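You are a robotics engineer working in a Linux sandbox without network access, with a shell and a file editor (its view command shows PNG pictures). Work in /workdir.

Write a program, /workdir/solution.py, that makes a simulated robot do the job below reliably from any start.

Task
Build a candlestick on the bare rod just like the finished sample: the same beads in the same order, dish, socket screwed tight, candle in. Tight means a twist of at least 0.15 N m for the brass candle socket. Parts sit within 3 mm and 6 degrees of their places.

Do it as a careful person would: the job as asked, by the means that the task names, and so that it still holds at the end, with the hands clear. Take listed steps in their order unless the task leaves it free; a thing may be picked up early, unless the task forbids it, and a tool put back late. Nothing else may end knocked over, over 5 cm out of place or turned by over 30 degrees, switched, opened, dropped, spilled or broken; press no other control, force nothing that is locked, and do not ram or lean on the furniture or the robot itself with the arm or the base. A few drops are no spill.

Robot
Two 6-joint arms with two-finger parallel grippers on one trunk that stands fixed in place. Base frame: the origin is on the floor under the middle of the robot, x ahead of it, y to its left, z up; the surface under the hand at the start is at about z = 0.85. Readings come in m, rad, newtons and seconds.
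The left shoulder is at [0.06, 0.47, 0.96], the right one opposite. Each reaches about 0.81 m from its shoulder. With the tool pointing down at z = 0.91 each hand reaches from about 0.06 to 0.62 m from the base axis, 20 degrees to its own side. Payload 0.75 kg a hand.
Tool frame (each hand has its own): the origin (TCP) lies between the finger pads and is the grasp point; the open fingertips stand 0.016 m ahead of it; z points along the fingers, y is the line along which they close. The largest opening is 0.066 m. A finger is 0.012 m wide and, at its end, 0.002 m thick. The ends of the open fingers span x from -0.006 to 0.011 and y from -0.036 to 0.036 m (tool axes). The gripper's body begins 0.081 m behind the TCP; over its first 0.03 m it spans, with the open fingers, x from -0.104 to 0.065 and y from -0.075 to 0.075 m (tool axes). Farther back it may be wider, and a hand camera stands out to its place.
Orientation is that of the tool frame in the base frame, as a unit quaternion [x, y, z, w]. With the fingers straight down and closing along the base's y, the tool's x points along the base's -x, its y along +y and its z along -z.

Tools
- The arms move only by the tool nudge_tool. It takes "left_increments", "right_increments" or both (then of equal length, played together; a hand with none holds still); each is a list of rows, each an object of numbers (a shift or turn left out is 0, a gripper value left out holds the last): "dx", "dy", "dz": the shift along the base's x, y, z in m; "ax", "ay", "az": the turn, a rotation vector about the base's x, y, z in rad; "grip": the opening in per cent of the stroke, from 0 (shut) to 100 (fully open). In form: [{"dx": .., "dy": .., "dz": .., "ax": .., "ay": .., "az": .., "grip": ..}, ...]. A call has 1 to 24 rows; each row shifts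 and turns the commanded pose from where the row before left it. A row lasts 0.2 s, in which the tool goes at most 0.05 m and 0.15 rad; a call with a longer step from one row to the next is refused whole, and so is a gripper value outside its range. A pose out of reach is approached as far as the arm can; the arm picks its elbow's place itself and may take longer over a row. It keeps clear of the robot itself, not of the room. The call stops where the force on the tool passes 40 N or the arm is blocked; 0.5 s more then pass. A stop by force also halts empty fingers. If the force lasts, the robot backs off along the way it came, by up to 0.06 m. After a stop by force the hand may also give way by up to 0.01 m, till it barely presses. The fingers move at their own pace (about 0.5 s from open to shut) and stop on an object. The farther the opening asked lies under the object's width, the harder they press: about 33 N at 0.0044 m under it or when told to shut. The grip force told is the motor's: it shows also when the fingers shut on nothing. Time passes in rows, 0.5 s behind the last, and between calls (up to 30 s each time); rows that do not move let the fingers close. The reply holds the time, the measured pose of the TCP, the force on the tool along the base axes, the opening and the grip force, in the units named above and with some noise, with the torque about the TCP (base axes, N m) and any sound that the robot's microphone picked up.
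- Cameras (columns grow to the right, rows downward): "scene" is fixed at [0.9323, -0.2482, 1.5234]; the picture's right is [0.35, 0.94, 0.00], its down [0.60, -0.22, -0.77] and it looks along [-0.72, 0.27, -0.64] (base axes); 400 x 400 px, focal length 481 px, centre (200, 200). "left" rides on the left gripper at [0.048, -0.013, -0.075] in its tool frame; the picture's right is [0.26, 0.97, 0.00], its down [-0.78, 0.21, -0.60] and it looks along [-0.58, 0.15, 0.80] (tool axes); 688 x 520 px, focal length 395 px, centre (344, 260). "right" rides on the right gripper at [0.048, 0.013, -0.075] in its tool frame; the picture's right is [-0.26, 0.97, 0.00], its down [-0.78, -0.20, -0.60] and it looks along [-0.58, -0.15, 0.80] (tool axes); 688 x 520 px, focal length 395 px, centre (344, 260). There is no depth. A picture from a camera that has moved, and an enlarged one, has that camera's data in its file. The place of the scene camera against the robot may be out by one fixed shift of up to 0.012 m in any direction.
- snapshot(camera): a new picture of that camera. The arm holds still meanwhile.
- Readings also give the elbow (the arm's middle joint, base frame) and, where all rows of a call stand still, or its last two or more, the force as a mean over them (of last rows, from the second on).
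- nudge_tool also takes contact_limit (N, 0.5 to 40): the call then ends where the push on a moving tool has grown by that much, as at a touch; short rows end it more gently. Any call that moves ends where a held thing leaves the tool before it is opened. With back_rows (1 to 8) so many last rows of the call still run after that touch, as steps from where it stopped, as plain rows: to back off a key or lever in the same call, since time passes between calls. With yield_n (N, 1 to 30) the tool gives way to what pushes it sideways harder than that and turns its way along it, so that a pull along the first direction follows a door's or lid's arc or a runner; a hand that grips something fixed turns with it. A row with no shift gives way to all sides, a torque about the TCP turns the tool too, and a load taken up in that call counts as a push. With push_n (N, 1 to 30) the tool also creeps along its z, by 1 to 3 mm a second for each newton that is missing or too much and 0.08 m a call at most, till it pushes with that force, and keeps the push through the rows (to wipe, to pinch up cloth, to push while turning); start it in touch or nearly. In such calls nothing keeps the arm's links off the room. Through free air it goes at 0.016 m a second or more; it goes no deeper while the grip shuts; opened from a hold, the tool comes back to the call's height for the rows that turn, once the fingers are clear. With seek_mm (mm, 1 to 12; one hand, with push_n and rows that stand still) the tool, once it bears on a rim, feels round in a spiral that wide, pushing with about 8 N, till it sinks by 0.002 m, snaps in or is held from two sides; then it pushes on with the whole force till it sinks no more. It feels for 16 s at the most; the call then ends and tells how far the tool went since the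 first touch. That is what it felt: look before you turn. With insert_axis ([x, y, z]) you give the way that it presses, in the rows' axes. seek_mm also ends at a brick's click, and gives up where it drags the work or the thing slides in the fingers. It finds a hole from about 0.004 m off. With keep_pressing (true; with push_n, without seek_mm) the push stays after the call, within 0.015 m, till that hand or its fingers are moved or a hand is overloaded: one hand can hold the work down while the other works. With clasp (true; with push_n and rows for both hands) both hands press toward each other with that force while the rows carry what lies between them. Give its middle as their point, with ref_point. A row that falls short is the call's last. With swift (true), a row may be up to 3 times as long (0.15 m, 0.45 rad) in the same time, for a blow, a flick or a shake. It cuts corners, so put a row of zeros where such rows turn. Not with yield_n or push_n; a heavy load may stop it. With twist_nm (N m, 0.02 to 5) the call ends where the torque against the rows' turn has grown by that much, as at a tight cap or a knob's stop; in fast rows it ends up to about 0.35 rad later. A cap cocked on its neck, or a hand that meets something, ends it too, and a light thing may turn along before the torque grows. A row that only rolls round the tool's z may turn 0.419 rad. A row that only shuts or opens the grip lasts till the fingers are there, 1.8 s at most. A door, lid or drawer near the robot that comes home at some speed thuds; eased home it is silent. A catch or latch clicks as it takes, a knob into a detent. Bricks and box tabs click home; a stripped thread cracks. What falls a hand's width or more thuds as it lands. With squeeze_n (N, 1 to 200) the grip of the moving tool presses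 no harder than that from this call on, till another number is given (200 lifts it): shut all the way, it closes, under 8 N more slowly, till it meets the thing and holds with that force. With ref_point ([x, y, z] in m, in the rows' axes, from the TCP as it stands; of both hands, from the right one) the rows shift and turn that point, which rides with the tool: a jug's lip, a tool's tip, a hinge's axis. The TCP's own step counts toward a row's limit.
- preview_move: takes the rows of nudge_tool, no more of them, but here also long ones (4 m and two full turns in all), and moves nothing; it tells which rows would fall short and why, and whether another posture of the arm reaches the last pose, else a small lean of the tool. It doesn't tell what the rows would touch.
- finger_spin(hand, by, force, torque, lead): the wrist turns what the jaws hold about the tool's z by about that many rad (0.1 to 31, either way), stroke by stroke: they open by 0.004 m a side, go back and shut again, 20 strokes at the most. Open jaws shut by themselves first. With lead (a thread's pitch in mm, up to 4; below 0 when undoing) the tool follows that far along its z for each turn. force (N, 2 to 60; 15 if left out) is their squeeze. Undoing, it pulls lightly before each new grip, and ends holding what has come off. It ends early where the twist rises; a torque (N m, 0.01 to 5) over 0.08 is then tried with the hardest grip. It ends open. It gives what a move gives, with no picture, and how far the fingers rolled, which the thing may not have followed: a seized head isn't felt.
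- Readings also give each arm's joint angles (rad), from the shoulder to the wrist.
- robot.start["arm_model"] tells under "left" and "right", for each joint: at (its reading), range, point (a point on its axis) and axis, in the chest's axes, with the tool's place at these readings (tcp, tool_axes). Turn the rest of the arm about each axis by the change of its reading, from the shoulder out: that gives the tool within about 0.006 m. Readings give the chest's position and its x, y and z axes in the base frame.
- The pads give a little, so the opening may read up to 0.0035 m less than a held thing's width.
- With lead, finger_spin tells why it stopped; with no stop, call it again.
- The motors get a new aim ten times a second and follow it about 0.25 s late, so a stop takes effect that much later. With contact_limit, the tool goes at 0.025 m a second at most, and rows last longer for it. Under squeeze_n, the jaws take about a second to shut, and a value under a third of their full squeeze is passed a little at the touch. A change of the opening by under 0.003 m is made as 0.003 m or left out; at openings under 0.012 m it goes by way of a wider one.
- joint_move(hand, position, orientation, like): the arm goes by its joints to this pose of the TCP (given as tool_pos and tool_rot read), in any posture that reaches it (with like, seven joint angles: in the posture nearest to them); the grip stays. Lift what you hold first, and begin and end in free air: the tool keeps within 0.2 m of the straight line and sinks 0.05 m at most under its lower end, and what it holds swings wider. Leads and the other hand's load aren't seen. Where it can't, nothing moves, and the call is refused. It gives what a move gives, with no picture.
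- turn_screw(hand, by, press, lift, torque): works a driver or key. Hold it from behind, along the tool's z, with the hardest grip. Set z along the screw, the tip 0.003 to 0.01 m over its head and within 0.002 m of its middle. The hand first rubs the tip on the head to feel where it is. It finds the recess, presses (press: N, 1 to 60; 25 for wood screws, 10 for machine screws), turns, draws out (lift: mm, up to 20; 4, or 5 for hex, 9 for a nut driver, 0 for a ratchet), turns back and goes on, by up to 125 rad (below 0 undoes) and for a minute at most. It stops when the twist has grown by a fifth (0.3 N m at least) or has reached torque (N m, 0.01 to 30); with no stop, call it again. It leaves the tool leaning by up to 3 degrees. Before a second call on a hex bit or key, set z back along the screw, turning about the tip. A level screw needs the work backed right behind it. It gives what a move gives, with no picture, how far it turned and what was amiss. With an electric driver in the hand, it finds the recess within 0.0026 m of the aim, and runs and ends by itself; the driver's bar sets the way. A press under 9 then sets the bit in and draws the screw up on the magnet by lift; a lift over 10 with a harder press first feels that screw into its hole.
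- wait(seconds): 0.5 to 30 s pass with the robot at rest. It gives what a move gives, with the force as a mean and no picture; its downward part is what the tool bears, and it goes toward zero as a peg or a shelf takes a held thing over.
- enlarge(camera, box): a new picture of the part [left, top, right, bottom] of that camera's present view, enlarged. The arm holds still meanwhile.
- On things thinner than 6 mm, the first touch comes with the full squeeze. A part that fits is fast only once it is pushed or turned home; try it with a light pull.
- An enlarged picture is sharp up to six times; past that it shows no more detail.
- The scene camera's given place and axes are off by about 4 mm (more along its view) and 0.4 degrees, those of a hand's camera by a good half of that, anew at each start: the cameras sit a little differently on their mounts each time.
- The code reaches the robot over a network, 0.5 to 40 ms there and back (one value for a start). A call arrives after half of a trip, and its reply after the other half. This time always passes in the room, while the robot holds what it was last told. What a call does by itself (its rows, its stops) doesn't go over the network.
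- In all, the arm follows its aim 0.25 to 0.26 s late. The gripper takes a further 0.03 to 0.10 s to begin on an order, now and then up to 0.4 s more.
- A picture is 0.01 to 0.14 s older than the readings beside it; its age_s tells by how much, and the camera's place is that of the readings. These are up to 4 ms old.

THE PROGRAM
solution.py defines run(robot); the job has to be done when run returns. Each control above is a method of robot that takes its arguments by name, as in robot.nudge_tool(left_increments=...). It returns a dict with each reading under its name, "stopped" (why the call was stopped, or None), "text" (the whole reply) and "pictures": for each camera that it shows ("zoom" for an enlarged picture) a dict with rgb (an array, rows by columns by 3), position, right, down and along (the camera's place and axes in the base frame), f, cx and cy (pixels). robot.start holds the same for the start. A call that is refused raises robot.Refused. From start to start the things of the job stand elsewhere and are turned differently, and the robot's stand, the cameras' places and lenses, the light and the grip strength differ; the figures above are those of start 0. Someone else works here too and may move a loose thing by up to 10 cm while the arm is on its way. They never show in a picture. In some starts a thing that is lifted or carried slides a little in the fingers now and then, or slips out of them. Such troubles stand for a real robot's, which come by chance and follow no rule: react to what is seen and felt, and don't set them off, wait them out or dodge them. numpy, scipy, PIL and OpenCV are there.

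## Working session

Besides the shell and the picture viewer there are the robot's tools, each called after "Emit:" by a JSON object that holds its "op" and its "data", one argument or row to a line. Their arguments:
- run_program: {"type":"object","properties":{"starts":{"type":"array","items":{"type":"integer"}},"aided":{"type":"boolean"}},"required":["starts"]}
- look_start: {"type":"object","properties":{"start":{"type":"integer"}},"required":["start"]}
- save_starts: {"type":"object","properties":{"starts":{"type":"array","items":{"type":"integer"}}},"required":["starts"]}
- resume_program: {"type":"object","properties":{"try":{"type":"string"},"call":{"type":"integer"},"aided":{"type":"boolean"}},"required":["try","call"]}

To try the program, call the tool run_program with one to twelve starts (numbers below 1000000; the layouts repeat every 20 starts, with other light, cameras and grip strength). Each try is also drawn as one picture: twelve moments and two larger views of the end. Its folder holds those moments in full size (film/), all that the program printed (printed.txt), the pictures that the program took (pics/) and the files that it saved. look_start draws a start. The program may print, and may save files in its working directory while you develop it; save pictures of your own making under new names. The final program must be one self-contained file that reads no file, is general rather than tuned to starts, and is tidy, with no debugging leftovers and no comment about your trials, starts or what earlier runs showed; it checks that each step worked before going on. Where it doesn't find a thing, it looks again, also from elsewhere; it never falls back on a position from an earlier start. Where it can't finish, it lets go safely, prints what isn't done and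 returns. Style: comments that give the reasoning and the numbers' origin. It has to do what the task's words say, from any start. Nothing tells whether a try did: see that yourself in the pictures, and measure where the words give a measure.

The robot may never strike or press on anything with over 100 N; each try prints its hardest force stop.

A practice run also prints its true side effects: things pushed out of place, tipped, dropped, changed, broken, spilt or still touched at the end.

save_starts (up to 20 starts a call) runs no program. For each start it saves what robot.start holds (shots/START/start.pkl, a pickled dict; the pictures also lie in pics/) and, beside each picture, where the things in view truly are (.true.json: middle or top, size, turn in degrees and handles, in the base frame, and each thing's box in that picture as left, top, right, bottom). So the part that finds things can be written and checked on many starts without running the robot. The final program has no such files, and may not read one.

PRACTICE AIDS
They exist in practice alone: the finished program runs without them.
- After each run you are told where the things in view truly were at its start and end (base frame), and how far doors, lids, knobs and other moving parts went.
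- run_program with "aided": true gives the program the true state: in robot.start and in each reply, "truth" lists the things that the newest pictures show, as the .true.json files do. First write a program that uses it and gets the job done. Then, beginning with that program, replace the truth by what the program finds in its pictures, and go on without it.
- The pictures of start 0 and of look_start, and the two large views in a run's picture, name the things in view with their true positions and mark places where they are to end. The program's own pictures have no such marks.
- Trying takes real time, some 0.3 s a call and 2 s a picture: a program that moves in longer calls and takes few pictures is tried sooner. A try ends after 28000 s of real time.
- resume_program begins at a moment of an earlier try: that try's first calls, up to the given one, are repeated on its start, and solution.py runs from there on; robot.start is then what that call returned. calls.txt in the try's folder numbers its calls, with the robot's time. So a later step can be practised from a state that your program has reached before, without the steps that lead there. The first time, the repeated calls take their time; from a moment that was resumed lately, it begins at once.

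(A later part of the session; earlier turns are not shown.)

```bash
cd /workdir; cat src/p5_room.py
```

```text
# ----------------------------------------------------------------------------------------
# The room: what stands where, and the calibration of arms and cameras against it.
# ----------------------------------------------------------------------------------------

# The heights of the rod and the sample are measured in pictures, like the parts' sizes.
FOOT_TOP = TABLE + SHAPES["foot"].height
ROD_TOP = TABLE + 0.1778
ROD_RADIUS = 0.003
STACK_TOP = TABLE + 0.164       # the beads fill the rod up to here; the rest is for dish and socket
SAMPLE_TOP = TABLE + 0.262
# The socket drops 4 mm on to the rod before its thread takes; six turns of 1 mm seat it.
SOCKET_LOOSE, SOCKET_HOME = ROD_TOP - 0.004, ROD_TOP - 0.010
CANDLE_DEPTH = 0.018            # the sample's candle stands this deep in its socket
LOOSE = BEADS + ("candle", "socket", "dish")


class Overview:
    """The fixed camera."""

    # Its errors as described: the shift against the robot (m), and the turn (rad).
    SPREAD = np.array([0.008] * 3 + [0.006] * 3)

    def __init__(self, robot):
        self.robot, self.picture = robot, robot.start["pictures"]["scene"]
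        self.white = white_of(self.picture["rgb"])
        self.read = np.array(self.picture["position"]), picture_axes(self.picture)
        self.errors, self.calibrated = np.zeros(6), False

    def camera_pose(self, t, R, errors=None):
        errors = self.errors if errors is None else errors
        return t + errors[:3], turn(errors[3:]) @ R

    def look(self):
        return View(self.robot.snapshot(camera="scene")["pictures"]["scene"], self, self.read)

    def look_at(self, points):
        box = box_around(self.picture, *self.camera_pose(*self.read), points)
        return View(self.robot.enlarge(camera="scene", box=box)["pictures"]["zoom"], self, self.read)


class Thing:
    """Something that rests on the table, as last seen."""

    def __init__(self, kind, centre, axis=UP):
        self.kind, self.shape, self.centre, self.axis = kind, SHAPES[kind], np.array(centre), axis
        # Before it is measured: it rests on the table, but the candle may stand in its block.
        self.guess = np.r_[centre[:2], self.shape.rest(axis)]
        self.doubt = [0.1, 0.1, 0.005 if kind == "candle" else 0.0001]
        self.unsure = False     # it may have fallen over, and has been seen only from afar
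        self.tried = []         # the ways in which a hand has set out to take it

    def upright(self):
        return self.axis is UP

    def points(self):
        return circles(self.shape.profile, self.centre, self.axis, 16).reshape(-1, 3)

    def cylinder(self):
        points = self.points()
        radius = np.linalg.norm(points[:, :2] - self.centre[:2], axis=1).max()
        return (*self.centre[:2], radius, points[:, 2].max())


def column(x, y, radius, top, bottom=TABLE):
    """The corners of an upright cylinder."""
    return circles([(radius, bottom), (radius, top)], np.array([x, y, 0]), UP, 16).reshape(-1, 3)


def in_work_area(centres):
    """Where a hand could get at a thing: the described reach, and 0.1 m more for a tilted hand."""
    x, y = centres[..., 0], centres[..., 1]
    return (x > 0.15) & (x < 0.72) & (np.abs(y) < 0.62)


def near(centre, radius):
    return lambda centres: np.linalg.norm(centres[..., :2] - centre[:2], axis=-1) < radius


def leaning(lean):
    """Axes that lean by this angle, 30 degrees apart."""
    return [about(2, a) @ about(1, lean) @ UP for a in np.arange(12) * np.pi / 6]


def fallen_axes(shape):
    """Ways other than upright in which a part may lie after a fall."""
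    leans = [np.pi / 2] if shape.rolls else []
    leans += [1.1, 0.65] if shape is BALL else [0.9] if shape is SHAPES["socket"] else []     # 0.9: on its cone
    return [DOWN] * bool(shape.lands_on_head) + [axis for lean in leans for axis in leaning(lean)]


def shows_hollow(view, centre):
    """Whether the dish's hollow side is up: its rim is then a quarter brighter or darker than what
    lies just inside, while the marbling of its underside makes 6 %."""
    pixels = view.project(circles([(0.026, 0.0041), (0.0228, 0.0041)], centre, UP))
    rim, inside = pick(view.tone, pixels)[:, pick(view.free, pixels).min(axis=0) > 0.99, 0]
    return len(rim) < 12 or np.mean(np.abs(rim - inside) > 0.065 * (rim + inside)) > 0.25


def search(view, kind, allowed, count=3, axis=UP):
    """Fits of a part at the likeliest places, each with a merit from 0 to 1, the best first.

    With a calibrated camera the part has to rest on the table, which tests its size.
    """
    fits, shape, stands = [], SHAPES[kind], axis is UP or axis is DOWN
    lean = 0.004 if stands else 0.25 if shape is BALL else (0.01, 0.01, 0.25)
    raised = kind == "candle" and axis is UP        # it may stand in its block
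    if view.camera.calibrated:
        doubts = (0.02, 0.02, 0.005 if raised else 0.0015), lean, 0.003 if stands else 0.006
    else:
        doubts = 0.02, 0.04, 0.006
    for centre, _ in candidates(view, kind, allowed, count, axis):
        fit = fit_part(view, kind, centre, axis, *doubts)
        if stands and 0.3 < fit.support < 0.85:         # its outline may have caught on a rim beside the true one
            around = circles([(0.005, 0)], fit.centre, UP, 6)[0]
            others = [fit_part(view, kind, centre, axis, *doubts) for centre in around]
            fit = max([fit] + [other for other in others if other.support > 0.85], key=lambda fit: fit.support)
        inside, outside, _ = np.ravel(match(view, kind, fit.centre[None], fit.axis))
        colour = np.clip(1.5 * inside - 0.6 * outside * (kind not in GREY), 0, 1)
        fit.merit = fit.support * min(1, fit.seen / 0.5) * colour
        if shape is BALL or shape.lands_on_head:        # the outline hardly tells which way up it is
            fit.merit *= 0.75 + 0.25 * (shows_hollow(view, fit.centre) == (axis is UP) if kind == "dish" else fit.hole)
        # Its direction is known far better than its distance, which the table's height gives.
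        if not (view.camera.calibrated and raised):
            fit.centre = view.t + (fit.centre - view.t) * (centre[2] - view.t[2]) / (fit.centre[2] - view.t[2])
        if stands:
            fit.axis = axis
        fits.append(fit)
    return sorted(fits, key=lambda fit: -fit.merit)


def along_axis(view, image, places, heights, offsets):
    """An image's values over places on the table (places x heights), averaged over offsets to the side."""
    places = np.atleast_2d(places) * [1, 1, 0]
    side = np.cross(UP, unit((view.t - places) * [1, 1, 0]))
    return np.mean([pick(image, view.project((places + offset * side)[:, None] + heights[:, None] * UP))
                    for offset in offsets], axis=0)


def rod_likeness(view, kind, places, heights, beside):
    """How much each place looks like having a thin brass rod over it."""
    left, middle, right = (along_axis(view, view.like(kind), places, heights, (d - 0.001, d, d + 0.001))
                           for d in (-beside, 0, beside))
    return np.clip(middle - np.maximum(left, right), 0, 1).mean(axis=1)


def fit_rod(view, xy, bottom):
    """Fits the rod's bare part, from a height up; the fit's centre is the tip."""
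    length = (ROD_TOP - bottom) / MM
    shape = Shape([(3, 0), (3, length - 1.2), (1.9, length)])
    tip = np.r_[xy[:2], ROD_TOP]
    shifts = np.arange(-0.008, 0.008, 0.0003)
    places = tip + shifts[:, None] * unit(np.cross(UP, tip - view.t))
    likeness = rod_likeness(view, "rod", places, np.linspace(bottom, ROD_TOP, 20), 0.0045)
    tip = places[np.argmax(np.convolve(likeness, np.ones(7), "same") * np.exp(-(shifts / 0.012) ** 2) - np.abs(shifts))]

    def edges_at(centre, axis, reach):
        points, normals, sorts = model_edges(view, shape, centre - shape.height / 2 * axis, axis, inner=False)
        real = (centre - points) @ axis < shape.height - 0.0005     # its lower end is no edge
        return points[real], normals[real], sorts[real]

    return fit_edges(view, "rod", edges_at, tip, UP, [0.0015] * 3 + [0.006] * 3, 0.0022 * view.f / view.depth(tip))


def likely_feet(view, level, allowed):
    """Places where a grey disc lies under beads that reach up to `level`, and a bare rod above."""
    places = grid(np.arange(0.15, 0.72, 0.004), np.arange(-0.62, 0.62, 0.004), [(TABLE + FOOT_TOP) / 2])
    places = places[allowed(places)]
    heights = np.linspace(FOOT_TOP + 0.005, ROD_TOP - 0.02, 14)
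    beaded, bare = heights[heights < level], heights[heights > level + 0.01]
    coloured = np.max([view.like(kind) for kind in BEADS if kind != "black"], axis=0)
    scores = np.zeros(len(places))
    for i in np.array_split(np.arange(len(places)), 4):
        if len(beaded):
            scores[i] += along_axis(view, coloured, places[i], beaded, (-0.012, 0, 0.012)).sum(axis=1)
        if len(bare):
            scores[i] += rod_likeness(view, "far rod", places[i], bare, 0.009) * len(bare)
    best = np.argsort(-scores)[:1500]
    inside, _, contrast = match(view, "foot", places[best], blur=3)
    return peaks(places[best], scores[best] / len(heights) * inside * contrast, 0.03, 0.03, 3)


def read_beads(view, foot):
    """The beads on a candlestick from the bottom up, or None where they don't add up.

    Each colour is sought along the axis as the camera sees it. There is one loose bead of
    each colour, so the colours that show most clearly are taken till the rod is full.
    """
    slope = (view.t[2] - TABLE - 0.1) / flat(view.t - foot)
    # Seen from above, a bead's front covers the axis lower down than the bead sits.
    heights = np.arange(FOOT_TOP - 0.012 * slope, STACK_TOP - 0.028 * slope, 0.0005)
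    found = []
    for kind in BEADS:
        like = along_axis(view, view.like(kind), foot, heights, (-0.008, -0.004, 0.004, 0.008))[0]
        like = np.convolve(like, np.ones(13) / 13, "same")          # over 6 mm, half the thinnest bead
        found.append((like.max(), heights[like > 0.9 * like.max()].mean() if like.max() else 0, kind))
    order, level = [], FOOT_TOP
    for clearness, height, kind in sorted(found, reverse=True):
        if clearness > 0.2 and level < STACK_TOP - 0.004:
            order.append((height, kind))
            level += SHAPES[kind].height
    return [kind for _, kind in sorted(order)] if abs(level - STACK_TOP) < 0.004 else None


class Sighting:
    """The direction in which a camera saw a thing's middle."""

    def __init__(self, view, thing, fit):
        self.camera, self.read, self.thing = view.camera, view.read, thing
        local = (fit.centre - view.t) @ view.R
        self.bearing = local[:2] / local[2]
        # An outline gives its middle to a third of a pixel, and its model is good to 0.15 mm.
        self.doubt = np.hypot(0.3 / view.f, 0.00015 / local[2]) / (fit.support * fit.seen)


def calibrate(cameras, sightings):
    """Finds the errors of arms and cameras, and the things' places, that suit all sightings.

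    Gauss-Newton steps, in which sightings that miss count ever less: they are mistakes, or
    the thing has been moved.
    """
    things = list(dict.fromkeys(s.thing for s in sightings))
    first = np.cumsum([0] + [len(camera.errors) for camera in cameras])
    spread = np.concatenate([camera.SPREAD for camera in cameras] + [thing.doubt for thing in things])
    for width in (100, 25, 8, 3, 2, 2):
        known = np.concatenate([camera.errors for camera in cameras] + [thing.centre - thing.guess for thing in things])
        normal, pull = np.diag(spread ** -2.0), -known / spread ** 2
        for camera, column in zip(cameras, first):
            own = [s for s in sightings if s.camera is camera]
            if not own:
                continue
            read = [np.array(part) for part in zip(*(s.read for s in own))]
            centres, bearings, doubts = map(np.array, zip(*((s.thing.centre, s.bearing, [s.doubt]) for s in own)))

            def misses(change, shift):
                t, R = camera.camera_pose(*read, camera.errors + change)
                local = np.einsum("ni,nij->nj", centres + shift - t, R)
                return (local[:, :2] / local[:, 2:] - bearings) / doubts

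            miss, slopes = misses(0, 0), np.zeros((len(own), 2, len(spread)))
            for i, change in enumerate(np.eye(len(camera.errors)) * 1e-5):
                slopes[:, :, column + i] = (misses(change, 0) - miss) / 1e-5
            places = first[-1] + 3 * np.array([things.index(s.thing) for s in own])
            for i, shift in enumerate(np.eye(3) * 1e-5):
                slopes[np.arange(len(own)), :, places + i] = (misses(0, shift) - miss) / 1e-5
            weighted = slopes / (1 + np.sum(miss ** 2, axis=1) / width ** 2)[:, None, None]
            normal += weighted.reshape(-1, len(spread)).T @ slopes.reshape(-1, len(spread))
            pull -= weighted.reshape(-1, len(spread)).T @ miss.ravel()
            if width == 2: log_misses(camera, own, miss)  #DEV
        step = np.linalg.solve(normal, pull)
        for camera, change in zip(cameras, np.split(step, first[1:])):
            camera.errors = camera.errors + change
        for thing, shift in zip(things, step[first[-1]:].reshape(-1, 3)):
            thing.centre = thing.centre + shift


class Room:
    """What is known of the table, kept up to date from every picture."""

    def __init__(self, robot):
        self.arms = left, right = [Arm(robot, name) for name in HANDS]
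        left.other, right.other = right, left
        self.scene = Overview(robot)
        self.things = {}        # the loose parts on the table and the block, by kind
        self.cups = []
        self.missed = []        # what a hand came for and didn't find
        self.foot = self.sample = None
        self.built = []         # the kinds on the rod, from the bottom up
        self.socket_level = SOCKET_LOOSE    # the height of the socket's bottom on the rod
        self.steadier = None    # the arm that holds the foot down
        self.ground = None      # the outline of the places at which things were found
        self.sightings = []

    # --- what stands in the way

    def level(self):
        """The height on which the next bead comes to rest."""
        return FOOT_TOP + sum(SHAPES[kind].height for kind in self.built if kind in BEADS)

    def seat(self, kind):
        """Where the middle of the next part comes to rest."""
        bottom = {"socket": self.socket_level, "candle": self.top()[2] - CANDLE_DEPTH}.get(kind, self.level())
        return np.r_[self.foot.centre[:2], bottom + SHAPES[kind].height / 2]

    def top(self):
        """Where the next part goes on: the rod's tip, or the socket's mouth."""
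        height = self.socket_level + SHAPES["socket"].height if "socket" in self.built else ROD_TOP
        return np.r_[self.foot.centre[:2], height]

    def fit_top(self, view, guess):
        if "socket" in self.built:
            half = SHAPES["socket"].height / 2 * UP
            fit = fit_part(view, "socket", guess - half, UP, (0.004, 0.004, 0.002), 0.006, 0.005)
            fit.centre = fit.centre + half
            return fit
        return fit_rod(view, guess, max(ROD_TOP - 0.04, self.level() + 0.005))

    def candlestick(self):
        """The work so far, as cylinders."""
        if self.foot is None:
            return []
        x, y = self.foot.centre[:2]
        parts = [self.foot.cylinder(), (x, y, ROD_RADIUS, ROD_TOP), (x, y, 0.025, self.level())]
        tops = {"dish": self.level() + 0.009, "socket": ROD_TOP + 0.032, "candle": SAMPLE_TOP}
        return parts + [(x, y, SHAPES[kind].radius, top) for kind, top in tops.items() if kind in self.built]

    def the_sample(self):
        if self.sample is None:
            return []
        x, y = self.sample.centre[:2]
        return [self.sample.cylinder(), (x, y, 0.028, ROD_TOP), (x, y, 0.014, SAMPLE_TOP)]

    def obstacles(self, without=None):
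        others = [thing.cylinder() for thing in [*self.things.values(), *self.cups] if thing is not without]
        others += self.the_sample() + (skyline(self.steadier) if self.steadier else [])
        return others + ([] if without is self.foot else self.candlestick())

    def hide_arms(self, view):
        for arm in self.arms:
            for body in arm.bodies():
                view.block(body, view.f * (0.0015 if arm.calibrated else 0.006))
        view.keep()
        return view

    def hide_known(self, view, kind, centre=None):
        """Leaves free only what can be this kind: what other things show is theirs.

        Where the part's place is known, things behind it can't hide it.
        """
        view.clear()
        bodies = [thing.points() for thing in [*self.things.values(), *self.cups] if thing.kind != kind]
        bodies += [column(*cylinder) for cylinder in self.the_sample() + self.candlestick()]
        for body in bodies:
            if centre is None or flat(body.mean(axis=0) - view.t) < flat(centre - view.t):
                view.block(body)
        return view

    # --- finding things

    def overview(self):
        return self.hide_arms(self.scene.look())

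    def close_up(self, view, centre, radius, height):
        """The fixed camera's view enlarged about a place; a hand's view is near enough as it is."""
        if view.camera is not self.scene:
            view.clear()
            return view
        around = column(*centre[:2], radius + 0.022, centre[2] + 0.55 * height, centre[2] - 0.55 * height)
        return self.hide_arms(self.scene.look_at(around))

    def find_foot(self, view, level, other=None, area=in_work_area, least=0.5):
        """The foot whose beads reach up to `level`, leaving out the other foot, or None.

        A foot in plain view has a merit of over 0.5; clutter has up to 0.35.
        """
        def allowed(places):
            return area(places) & (True if other is None else ~near(other.centre, 0.09)(places))

        view.clear()
        for centre, _ in likely_feet(view, level, allowed):
            close = self.close_up(view, centre, 0.057, SHAPES["foot"].height)
            close.block(column(*centre[:2], 0.02 if level > FOOT_TOP else ROD_RADIUS, ROD_TOP, FOOT_TOP))
            fits = search(close, "foot", near(centre, 0.035), 2)
            if fits: log("  find foot", fits[0].centre * 1e3, "merit %.2f" % fits[0].merit)  #DEV
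            if fits and fits[0].merit > least:
                return Thing("foot", fits[0].centre)
        return None

    def find_part(self, view, kind, fallen=False):
        """Tries the likeliest places of a view in close-ups; tells whether the part is found."""
        def allowed(places):        # where a hand has twice found nothing, the fixed camera is misled
            errors = sum(near(thing.centre, 0.03)(places) for thing in self.missed if thing.kind == kind)
            return in_work_area(places) & ((errors < 2) | (view.camera is not self.scene))

        self.things.pop(kind, None)
        shape, best, least = SHAPES[kind], None, 0.35 if view.camera is self.scene else 0.5
        axes = fallen_axes(shape) if fallen else []
        self.hide_known(view, kind)
        places = [place for axis in [UP] + axes[:7] for place in candidates(view, kind, allowed, 3, axis)]
        for centre, _ in places and peaks(*map(np.array, zip(*places)), 1.5 * shape.radius, 0, 3):
            close = self.close_up(view, centre, 0.05 if axes else 1.1 * shape.radius, shape.height)
            self.hide_known(close, kind, centre)
            for axis in [UP] + axes:
                for fit in search(close, kind, near(centre, 0.05 if axes else 0.02), 1, axis):
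                    log("  find", kind, fit.centre * 1e3, fit.axis * 100, "merit %.2f" % fit.merit)  #DEV
                    # Among so many toppled poses some suit by chance, so they have to suit better.
                    merit = fit.merit if axis is UP or axis is DOWN else 1.5 * fit.merit - 0.55
                    if merit > least and allowed(fit.centre):
                        best, least = (close, fit), merit
                if axis is UP and least > 0.85:
                    break
            if least > 0.8:
                break
        if best:
            self.record(kind, *best)
            self.things[kind].unsure = bool(axes) and view.camera is self.scene
        return bool(best)

    def find_cups(self, view):
        """The fixed camera doesn't see them all. In a hand's view, clutter scores up to 0.65."""
        self.hide_known(view, "cup")
        for _ in range(6):
            for centre, score in candidates(view, "cup", lambda places: in_work_area(places) & (places[:, 0] > 0.3), 1):
                if score > (0.3 if view.camera is self.scene else 0.7):
                    self.cups = [cup for cup in self.cups if flat(cup.centre - centre) > 0.05] + [Thing("cup", centre)]
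                    view.block(self.cups[-1].points(), 2)

    def record(self, kind, view, fit):
        """Notes a sighting. A thing has been moved if it lies 3 mm and half a degree off that line of sight."""
        thing = self.things.get(kind)
        if thing and view.camera.calibrated:
            way = thing.centre - view.t
            if np.linalg.norm(np.cross(way, unit(fit.centre - view.t))) > 0.003 + 0.009 * np.linalg.norm(way):
                thing = None
        if thing is None:
            thing = self.things[kind] = Thing(kind, fit.centre, fit.axis)
        if not thing.upright():
            thing.centre, thing.axis = fit.centre, fit.axis
        elif fit.support > 0.6 and fit.seen > 0.55:
            self.sightings.append(Sighting(view, thing, fit))

    def survey(self):
        """Finds whatever isn't yet measured well, the things with the plainest colours first."""
        view, measured = self.overview(), {sighting.thing for sighting in self.sightings}
        self.find_cups(view)
        for kind in LOOSE:
            if self.things.get(kind) not in measured:
                self.find_part(view, kind)
        for centre, _ in candidates(self.hide_known(view, "block"), "block", in_work_area, 1):
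            self.things["block"] = Thing("block", centre)
        found = [*self.things.values(), self.foot, self.sample]
        self.ground = cv2.convexHull(np.float32([thing.centre[:2] for thing in found]))

    def follow_foot(self, view, foot, level, other):
        """A candlestick's foot: the same, unless the view shows that it has been moved."""
        view.clear()
        view.block(column(*foot.centre[:2], 0.025, ROD_TOP, FOOT_TOP))
        fit = fit_part(view, "foot", foot.centre, UP, (0.004, 0.004, 0.001), 0.002, 0.006)
        if fit.support < 0.85 or flat(fit.centre - foot.centre) > 0.002: log("  stands seen %.2f sup %.2f" % (fit.seen, fit.support), (fit.centre - foot.centre) * 1e3)  #DEV
        if fit.seen < 0.3 or (fit.support > 0.75 and flat(fit.centre - foot.centre) < 0.003):
            return foot
        # It goes 0.1 m at most, and there a hand may hide part of it.
        found = self.find_foot(view, level, other, near(foot.centre, 0.13), least=0.3)
        return found if found and flat(found.centre - foot.centre) > 0.003 else foot

    def check(self):
        """Finds anew what has left its place; returns how far the farthest thing has gone."""
        view, before = self.overview(), (self.sample, self.foot)
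        self.sample = self.follow_foot(view, self.sample, STACK_TOP, self.foot)
        self.foot = self.follow_foot(view, self.foot, self.level(), self.sample)
        moves = [flat(now.centre - then.centre) for now, then in zip((self.sample, self.foot), before)]
        for kind, thing in list(self.things.items()):
            if kind in LOOSE:
                self.hide_known(view, kind, thing.centre)
                fit = fit_part(view, kind, thing.centre, thing.axis, 0.001, 0.002, 0.005)
                inside = match(view, kind, thing.centre[None], thing.axis)[0][0]
                if inside < 0.35 and fit.seen > 0.3: log("  check", kind, "seen %.2f sup %.2f inside %.2f" % (fit.seen, fit.support, inside), (fit.centre - thing.centre) * 1e3)  #DEV
                if fit.seen > 0.6 and inside < 0.35:
                    found = self.find_part(view, kind, fallen=not thing.upright())
                    moves.append(flat(self.things[kind].centre - thing.centre) if found else np.inf)
        return max(moves)

    def shows_seated(self, view, kind):
        """Whether a view shows this part in its place on the candlestick."""
        shape, seat = SHAPES[kind], self.seat(kind)
        view = self.close_up(view, seat, shape.radius, shape.height)
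        fit = fit_part(view, kind, seat, UP, 0.003, 0.02, 0.004)
        inside, miss = match(view, kind, fit.centre[None], fit.axis)[0][0], fit.centre - seat
        log("   seated sup %.2f seen %.2f inside %.2f" % (fit.support, fit.seen, inside), miss * 1e3, "lean %.3f" % angle(fit.axis, UP))  #DEV
        return fit.seen > 0.5 and fit.support > 0.5 and inside > 0.35 and abs(miss[2]) < 0.003 and flat(miss) < 0.006

    # --- looking with the hands

    def observe(self, view, kinds):
        """Looks for known things in a hand's view, and improves the calibration by them.

        An arm that isn't calibrated yet may see them 60 mm off their places.
        """
        fits, rough = {}, not view.camera.calibrated
        for kind in kinds:
            thing = self.things.get(kind)
            if thing and view.shows(thing.centre, -60 * rough):
                if not rough:
                    self.hide_known(view, kind, thing.centre)
                for fit in search(view, kind, near(thing.centre, 0.06 if rough else 0.015), 1, thing.axis):
                    if fit.merit > 0.55:
                        self.record(kind, view, fit)
                        fits[kind] = fit
        calibrate([*self.arms, self.scene], self.sightings)
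        for arm in self.arms:
            arm.set_read(*arm.read)
        view.t, view.R = view.camera.camera_pose(*view.read)
        return fits
```

```bash
cd /workdir; sed -n 1,140p runs/041_start59/log.txt | cut -c1-200; ls runs/041_start59; ls runs/041_start59/pics | head -30
```

```text
  find foot [417.4 208.6 862. ] merit 0.86
  find foot [364.1  15.  862. ] merit 0.99
  find teal [ 277.9 -206.   860. ] [  0.   0. 100.] merit 0.98
  find green [ 451.8 -308.3  863. ] [  0.   0. 100.] merit 0.95
  find blue [ 358.  -133.9  863. ] [  0.   0. 100.] merit 0.97
  find purple [ 458.3 -111.   857.5] [  0.   0. 100.] merit 1.00
  find red [455.  -22.8 857.5] [  0.   0. 100.] merit 0.95
  find pink [286.4 212.1 860.5] [  0.   0. 100.] merit 0.97
  find orange [309.5  76.8 860. ] [  0.   0. 100.] merit 1.00
  find yellow [259.2 -62.4 863. ] [  0.   0. 100.] merit 0.86
  find black [415.9  76.3 856. ] [  0.   0. 100.] merit 0.20
  find candle [ 559.4 -253.6  890. ] [  0.   0. 100.] merit 0.08
  find candle [ 559.6 -248.3  890. ] [  0.   0. 100.] merit 0.08
  find candle [ 559.6 -212.9  890. ] [  0.   0. 100.] merit 0.11
  find socket [ 346.9 -387.2  865. ] [  0.   0. 100.] merit 0.81
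cal right [ 220.  -220.  1080.  1001.3    0. ] miss 0.31 [ -3.5  -2.3  -3.1   9.9 -16.5  23.8]
cal right [ 220.  -100.  1060.   462.5  300. ] miss 0.38 [  1.   -4.9  -0.8   2.5 -17.3  29.3]
cal right [260.   60.  980.  709.9 600. ] miss 0.23 [  3.2  -9.6   4.1   3.2 -18.4  32.4]
cal right [ 220.  -340.  1060.   781.9  600. ] miss 0.3 [  0.1  -7.9   2.3   2.5 -20.2  29.9]
cal right [ 360.  -280.   990.  1264.3  300. ] miss 0.71 [ -3.1  -8.2  10.1  -1.3 -22.7  27.6]
cal right [ 380.  -140.   980.  1100.6    0. ] miss 0.73 [ -2.5  -7.4   8.   -1.5 -22.9  28.1]
cal left [  220.    140.   1080.  -1119.5     0. ] miss 0.56 [-12.9   0.7  -2.6  -2.1 -32.3  84.9]
cal left [  280.    280.   1060.  -1412.6   300. ] miss 0.66 [ -2.5   2.2  -7.7  -8.9 -29.6  98.3]
cal left [  320.     60.    980.  -1505.8   600. ] miss 0.66 [  4.5   3.2  -8.1 -10.3 -29.5 107.4]
cal left [  180.     20.   1060.  -1210.2   600. ] miss 0.79 [  1.7   1.3  -6.5 -10.4 -32.7 105.4]
cal left [ 200. -100.  990. -630.  300.] miss 0.67 [  2.3   1.4  -6.7 -10.5 -33.6 105.5]
cal left [ 160.   140.   980.  -976.6    0. ] miss 0.55 [  1.9   0.1  -2.7 -10.7 -34.7 105.4]
  find foot [421.7 208.3 862. ] merit 0.85
  find foot [355.2 -32.8 862. ] merit 0.93
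  find black [424.   77.6 856. ] [  0.   0. 100.] merit 0.21
  find candle [ 562.9 -249.4  889.8] [  0.   0. 100.] merit 0.09
  find candle [ 572.8 -242.6  890. ] [  0.   0. 100.] merit 0.07
  find candle [ 546.  -212.3  890.1] [  0.   0. 100.] merit 0.10
cups [547.2  43.7] [552.9 -49.5] [396.5 320.4] [547.  232.2] [560.3 141. ]
order ['teal', 'yellow', 'purple', 'pink', 'black', 'orange', 'green']
  find black [425.2  77.3 856. ] [  0.   0. 100.] merit 0.20
  find black [ 294.9 -131.   856. ] [  0.   0. 100.] merit 0.17
  find black [ 295.2 -131.2  856. ] [  0.   0. 100.] merit 1.00
  find dish [412.7  74.3 854.1] [  0.   0. 100.] merit 0.88
  find candle [ 562.9 -249.4  890. ] [  0.   0. 100.] merit 0.10
  find candle [ 550.2 -222.7  860.4] [40.2 91.6  0. ] merit 0.08
  find candle [ 548.4 -221.4  860.4] [ -0. 100.  -0.] merit 0.31
  find candle [ 545.1 -222.9  860.4] [-35.   93.7  -0. ] merit 0.18
  find candle [ 558.8 -227.8  860.5] [-81.   58.6  -0. ] merit 0.03
  find candle [ 558.6 -236.8  860.4] [-79.9 -60.1  -0. ] merit 0.06
  find candle [ 545.3 -241.3  860.4] [-35.4 -93.5  -0. ] merit 0.12
  find candle [ 548.4 -242.1  860.4] [   0.1 -100.     0. ] merit 0.35
  find candle [ 551.8 -240.1  860.4] [ 46.2 -88.7   0. ] merit 0.12
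  find candle [ 563.2 -231.   860.4] [ 83.  -55.8   0. ] merit 0.02
  find candle [ 562.9 -249.4  890. ] [  0.   0. 100.] merit 0.10
  find candle [ 551.  -222.3  860.4] [35.9 93.3  0. ] merit 0.07
  find candle [ 548.4 -221.5  860.4] [ -0.1 100.   -0. ] merit 0.35
  find candle [ 545.3 -223.3  860.4] [-35.8  93.4  -0. ] merit 0.17
  find candle [ 558.7 -227.7  860.4] [-81.2  58.3  -0. ] merit 0.03
  find candle [ 558.7 -236.7  860.4] [-79.5 -60.7  -0. ] merit 0.05
  find candle [ 547.9 -230.9  860.5] [-44.  -89.8  -0. ] merit 0.07
  find candle [ 548.4 -242.1  860.4] [   0. -100.    0.] merit 0.31
  find candle [ 552.  -240.1  860.4] [ 47.7 -87.9   0. ] merit 0.13
  find candle [ 563.4 -231.   860.5] [ 83.2 -55.5   0. ] merit 0.02
  find candle [ 392.5 -222.8  889.8] [  0.   0. 100.] merit 0.75
  find candle [ 394.6 -239.8  860.4] [100.    1.9  -0. ] merit 0.19
  find candle [ 424.9 -226.4  860.4] [87.3 48.8  0. ] merit 0.23
  find candle [ 387.1 -263.4  860.4] [46.9 88.3 -0. ] merit 0.19
  find candle [ 425.5 -260.   860.4] [ -1.9 100.   -0. ] merit 0.33
  find candle [ 414.9 -263.9  860.4] [-47.1  88.2  -0. ] merit 0.84
  find candle [ 426.8 -252.6  860.4] [-85.2  52.3   0. ] merit 0.30
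  find candle [ 391.9 -239.9  860.4] [-99.9  -4.1   0. ] merit 0.16
  find candle [ 420.8 -228.3  860.4] [-86.7 -49.8  -0. ] merit 0.22
  find candle [ 430.5 -248.3  860.4] [-49.  -87.2   0. ] merit 0.18
  find candle [ 429.4 -279.2  860.4] [  8.4 -99.7   0. ] merit 0.32
  find candle [ 417.9 -269.6  860.4] [ 47.2 -88.2   0. ] merit 0.81
  find candle [ 429.3 -259.3  860.4] [ 80.7 -59.    0. ] merit 0.33
  find candle [656.2 -46.2 890. ] [  0.   0. 100.] merit 0.17
  find candle [716.7 -86.4 860.4] [100.   -0.5   0. ] merit 0.63
  find candle [719.1 -74.  860.4] [86.6 50.1 -0. ] merit 0.22
  find candle [701.4 -56.7 860.4] [48.6 87.4 -0. ] merit 0.27
  find candle [702.4 -61.1 860.4] [ -1.8 100.   -0. ] merit 0.44
  find candle [693.2 -66.  860.4] [-51.8  85.6  -0. ] merit 0.53
  find candle [677.7 -77.  860.4] [-86.5  50.3  -0. ] merit 0.45
  find candle [693.6 -86.3 860.4] [-100.     0.5   -0. ] merit 0.56
  find candle [720.6 -73.3 860.4] [-86.8 -49.6   0. ] merit 0.24
  find candle [697.  -64.4 860.4] [-50.6 -86.3  -0. ] merit 0.25
  find candle [702.4 -65.5 860.4] [   0.1 -100.    -0. ] merit 0.36
  find candle [684.3 -68.8 860.4] [ 49.8 -86.7  -0. ] merit 0.42
  find candle [677.  -73.9 860.4] [ 86.9 -49.4  -0. ] merit 0.45
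  find candle [ 404.  -244.4  889.7] [  0.   0. 100.] merit 0.78
  find candle [ 428.5 -240.4  860.4] [100.    0.5  -0. ] merit 0.18
  find candle [ 434.6 -242.9  860.4] [85.9 51.2 -0. ] merit 0.26
  find candle [ 387.1 -263.4  860.4] [46.9 88.3 -0. ] merit 0.19
  find candle [ 425.5 -260.   860.4] [ -1.9 100.   -0. ] merit 0.33
  find candle [ 414.9 -263.9  860.4] [-47.1  88.2  -0. ] merit 0.84
  find candle [ 426.8 -252.6  860.4] [-85.2  52.3   0. ] merit 0.30
  find candle [ 421.2 -242.5  860.4] [-100.     2.5   -0. ] merit 0.25
  find candle [ 426.1 -233.6  860.4] [-87.5 -48.5  -0. ] merit 0.10
  find candle [ 430.5 -248.3  860.4] [-49.  -87.2   0. ] merit 0.18
  find candle [ 429.4 -279.2  860.4] [  8.4 -99.7   0. ] merit 0.32
  find candle [ 417.9 -269.6  860.4] [ 47.2 -88.2   0. ] merit 0.81
  find candle [ 429.3 -259.3  860.4] [ 80.7 -59.    0. ] merit 0.33
  check yellow seen 1.00 sup 1.00 inside 0.10 [-0.  0.  0.]
  find yellow [264.9 -59.9 863. ] [  0.   0. 100.] merit 0.86
  check black seen 1.00 sup 0.98 inside 0.09 [-0.1  0.1  0. ]
  check dish seen 1.00 sup 0.98 inside 0.00 [ 0.3 -0.1 -0.2]
  check candle seen 1.00 sup 0.10 inside 0.00 [-0.  0.  0.]
  find candle [ 545.9 -212.6  890.1] [  0.   0. 100.] merit 0.09
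  find candle [ 562.9 -244.9  890. ] [  0.   0. 100.] merit 0.08
  find candle [ 562.6 -249.2  889.9] [  0.   0. 100.] merit 0.07
pick teal right yaw 0.18 tilt 0.60 [ 282.7 -202.3  860. ] (array([-1.5, -1.5,  0. ]), np.float64(1.0)) 4 miss 0.91
  check yellow seen 1.00 sup 0.95 inside 0.11 [-0.  0.  0.]
  find yellow [264.6 -59.9 863. ] [  0.   0. 100.] merit 0.73
   width 48.8 of 49.9 [1.2 2.1 0.7]
   load sup 1.00 [-0.3 -0.7  0.3] lean 0.005
   part sup 1.00 seen 1.00 top sup 0.76 seen 0.57 [-0.6  0.4 -0.5] [1.  0.6 1.2] d [ 1.8 -0.4 41.5]
   part sup 0.92 seen 0.60 top sup 0.80 seen 0.86 [-0.7 -0.1 -0. ] [4.  0.8 4.6] d [ 2.8  0.6 40.4]
   top [-1.7 -0.3  0.7]
   lined up [-0.6 -0.3  6.3]
   enter 0 [ 0.7  1.7 -4.8]
   depth 21 lag 2.6 [3.9 7.  1. ]
   depth 37 lag -0.3 [1.6 2.2 2. ]
   depth 53 lag 1.2 [1.8 2.6 2.6]
   depth 70 lag -0.4 [1.4 2.7 2.3]
   depth 86 lag 1.0 [2.4 2.  3.5]
   depth 102 lag 0.4 [2.2 2.  3.3]
   load sup 0.96 [-0.   0.  -0.1] lean 0.004
   on sup 0.96 [   0.1   -0.6 -101.4] lean 0.004
   seated sup 0.96 seen 1.00 inside 0.89 [ 0.3 -0.3  0.3] lean 0.002
DONE teal 144 161.7
  check yellow seen 1.00 sup 1.00 inside 0.13 [-0.1  0.   0.1]
  find yellow [264.6 -59.9 863. ] [  0.   0. 100.] merit 0.60
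pick yellow left yaw -0.50 tilt 0.60 [264.6 -59.9 863. ] (array([-0.2,  0.4, -0. ]), np.float64(0.98)) 3 miss 0.6
  check yellow seen 1.00 sup 0.95 inside 0.15 [-0.1  0.1  0.1]
  find yellow [264.5 -59.9 863. ] [  0.   0. 100.] merit 0.77
SETBACK put_on ('yellow',) things have been moved 153
  check yellow seen 1.00 sup 0.95 inside 0.16 [-0.1  0.1  0. ]
  find yellow [264.5 -59.9 863. ] [  0.   0. 100.] merit 0.75
pick yellow left yaw -0.50 tilt 0.60 [264.4 -60.  863. ] (array([-0.3,  0.2,  0. ]), np.float64(0.94)) 3 miss 0.63
  check yellow seen 1.00 sup 0.93 inside 0.15 [-0.1  0.1  0. ]
  find yellow [264.5 -60.  863. ] [  0.   0. 100.] merit 0.75
SETBACK put_on ('yellow',) things have been moved 162
  check yellow seen 1.00 sup 0.97 inside 0.16 [-0.   0.2  0. ]
  find yellow [264.5 -60.  863. ] [  0.   0. 100.] merit 0.75
calls.txt
film
film.png
log.pkl
log.txt
pics
printed.txt
solution.py
000_left.json
000_left.png
000_right.json
000_right.png
000_scene.json
000_scene.png
004_scene.json
004_scene.png
005_zoom.json
005_zoom.png
006_scene.json
006_scene.png
007_scene.json
007_scene.png
010_left.json
010_left.png
011_scene.json
011_scene.png
012_zoom.json
012_zoom.png
013_zoom.json
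013_zoom.png
014_zoom.json
014_zoom.png
015_zoom.json
015_zoom.png
016_zoom.json
016_zoom.png
017_zoom.json
017_zoom.png
```

```bash
cd /workdir; cat src/p1_parts.py
```

```text
import collections
import contextlib
import functools
import itertools

import cv2
import numpy as np
from scipy.spatial.transform import Rotation

MM = 0.001
UP, DOWN = np.array([0.0, 0.0, 1.0]), np.array([0.0, 0.0, -1.0])
TABLE = 0.85                    # the surface's height, from the robot's description
HANDS = ("left", "right")


class Setback(Exception):
    """A step didn't work out; it is to be tried anew after a fresh look."""


class Lost(Setback):
    """The candlestick isn't where it was last seen."""


class GiveUp(Exception):
    """The job can't be finished."""


# ----------------------------------------------------------------------------------------
# The parts: all are solids of revolution. Sizes in mm, measured in close-up pictures.
# ----------------------------------------------------------------------------------------

class Shape:
    """A convex solid of revolution whose origin is the middle of its axis."""

    def __init__(self, profile, rings=(), grip=None, wall=None, side=0):
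        profile = np.array(profile, float) * MM
        self.height = profile[:, 1].max()
        self.radius = profile[:, 0].max()
        self.profile = profile - [0, self.height / 2]
        # Sharp circles inside the outline: radius, height, face (1 top, -1 bottom, 0 side), is a hole.
        self.rings = [(r * MM, z * MM - self.height / 2, face, hole) for r, z, face, hole in rings]
        # Height over its bottom at which the fingers take it.
        self.grip = self.height / 2 if grip is None else grip * MM
        # They close on the whole of it, or on its wall at their left (1) or right (-1) side.
        self.width, self.side = wall * MM if side else 2 * self.radius, side
        self.aside = side * (self.radius - self.width / 2)
        self.reversible = np.allclose(self.profile[::-1] * [1, -1], self.profile)
        self.rolls = self.height > self.radius      # a flatter part drops on a face
        self.lands_on_head = self.profile[-1, 0] > 0.01 and not self.reversible

    def rest(self, axis):
        """The height of its middle when it lies on the table with this axis."""
        return TABLE + np.max(self.profile @ [flat(axis), -axis[2]])


def rounded(radius, height, bulge, reach=90.0):
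    """Profile whose side is an elliptic arc that stands out by `bulge`."""
    a = np.radians(np.linspace(-reach, reach, 17))
    return np.c_[radius - bulge * (1 - np.cos(a)), height / 2 * (1 + np.sin(a) / np.sin(a[-1]))]


def bead(profile, grip=None):
    top = max(z for _, z in profile)
    return Shape(profile, [(3.6, top, 1, True), (3.6, 0, -1, True)], grip)


BALL = bead(rounded(15.5, 26, 14.7, 60.4))
RING = bead(rounded(24.45, 15, 6.9, 85))
DISH = [(27.4, 0), (27.85, 0.5), (27.85, 8.2)], [(3.5, 3, 1, False), (24.3, 8.2, 1, False), (27.85, 8.2, 0, False)]
# Taken by its wall, with one fingertip just over its floor, the dish needs less room.
DISH_BY_WALL = [Shape(*DISH, grip=10.8, wall=3.5, side=side) for side in (1, -1)]
SHAPES = {
    "teal": bead([(24.2, 0), (24.95, 0.7), (24.95, 8.9), (12.9, 20)], grip=4.5),
    "yellow": BALL, "green": BALL, "blue": BALL,
    "purple": RING, "red": RING,
    "pink": bead([(15.9, 0), (16.9, 1), (16.9, 20), (15.9, 21)]),
    "black": bead([(22.3, 0), (23.4, 1.1), (23.4, 10.9), (22.3, 12)]),
    "orange": bead([(11.9, 0), (22, 5.9), (22, 14.1), (11.9, 20)]),
    "dish": Shape(*DISH),
    "socket": Shape([(8.5, 0), (13.55, 6.2), (13.75, 30)],
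                    [(10.9, 28.8, 1, True), (4, 0, -1, True), (13.75, 30, 0, False), (13.55, 6.2, 0, False)], 18),
    "candle": Shape([(8.2, 0), (10.45, 2.3), (10.45, 68), (7.8, 76.3), (2.5, 80)], grip=40),
    "foot": Shape([(51.5, 0), (51.9, 2), (51.9, 14.9), (50.5, 17), (30, 22), (10, 24)]),
    "cup": Shape([(26, 0), (38.5, 83)]),
    "block": Shape([(30, 0), (30, 24)]),
}
BEADS = ("teal", "green", "blue", "purple", "red", "pink", "orange", "yellow", "black")
GREY = ("black", "foot")

# Colour of each kind once the table is balanced to white: ranges of hue (degrees),
# saturation and brightness, as they appear in sun and shade.
COLOURS = {
    "teal": ((160, 190), (0.22, 1), (0.12, 2)),
    "yellow": ((37, 56), (0.42, 1), (0.45, 2)),
    "green": ((90, 135), (0.2, 1), (0.12, 2)),
    "blue": ((212, 238), (0.28, 1), (0.15, 2)),
    "purple": ((248, 285), (0.18, 1), (0.15, 2)),
    "red": ((-6, 8), (0.35, 1), (0.25, 2)),
    "pink": ((-38, -11), (0.18, 1), (0.3, 2)),
    "orange": ((10, 23.5), (0.45, 1), (0.45, 2)),
    "black": (None, (0, 0.14), (0.1, 0.52)),
    "dish": ((185, 250), (0.04, 0.2), (0.2, 0.9)),
    "foot": (None, (0, 0.28), (0.2, 0.85)),
    "socket": ((30, 50), (0.55, 1), (0.12, 2)),
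    "rod": ((30, 52), (0.45, 1), (0.15, 2)),
    "far rod": ((30, 60), (0.15, 1), (0.15, 2)),        # two pixels wide, it blends with what is behind
    "candle": ((33, 62), (0.09, 0.33), (0.45, 2)),
    "cup": ((22, 34), (0.3, 0.8), (0.15, 0.95)),
    "block": ((28, 38), (0.33, 0.55), (0.35, 1.0)),
}


def grid(xs, ys, zs):
    return np.array(list(itertools.product(xs, ys, zs)), float)


def unit(v):
    v = np.asarray(v, float)
    return v / np.maximum(np.linalg.norm(v, axis=-1, keepdims=True), 1e-12)


def turn(rotvec):
    return Rotation.from_rotvec(rotvec).as_matrix()


def rotvec(R):
    return Rotation.from_matrix(R).as_rotvec()


def across(axis):
    """Two unit vectors at right angles to the axis and to each other."""
    e = unit(np.cross(axis, [1, 0, 0] if abs(axis[0]) < 0.9 else [0, 1, 0]))
    return e, np.cross(axis, e)


def angle(a, b):
    return float(np.arccos(np.clip(unit(a) @ unit(b), -1, 1)))


def flat(v):
    """Length of a vector's horizontal part."""
    return float(np.hypot(v[0], v[1]))
```

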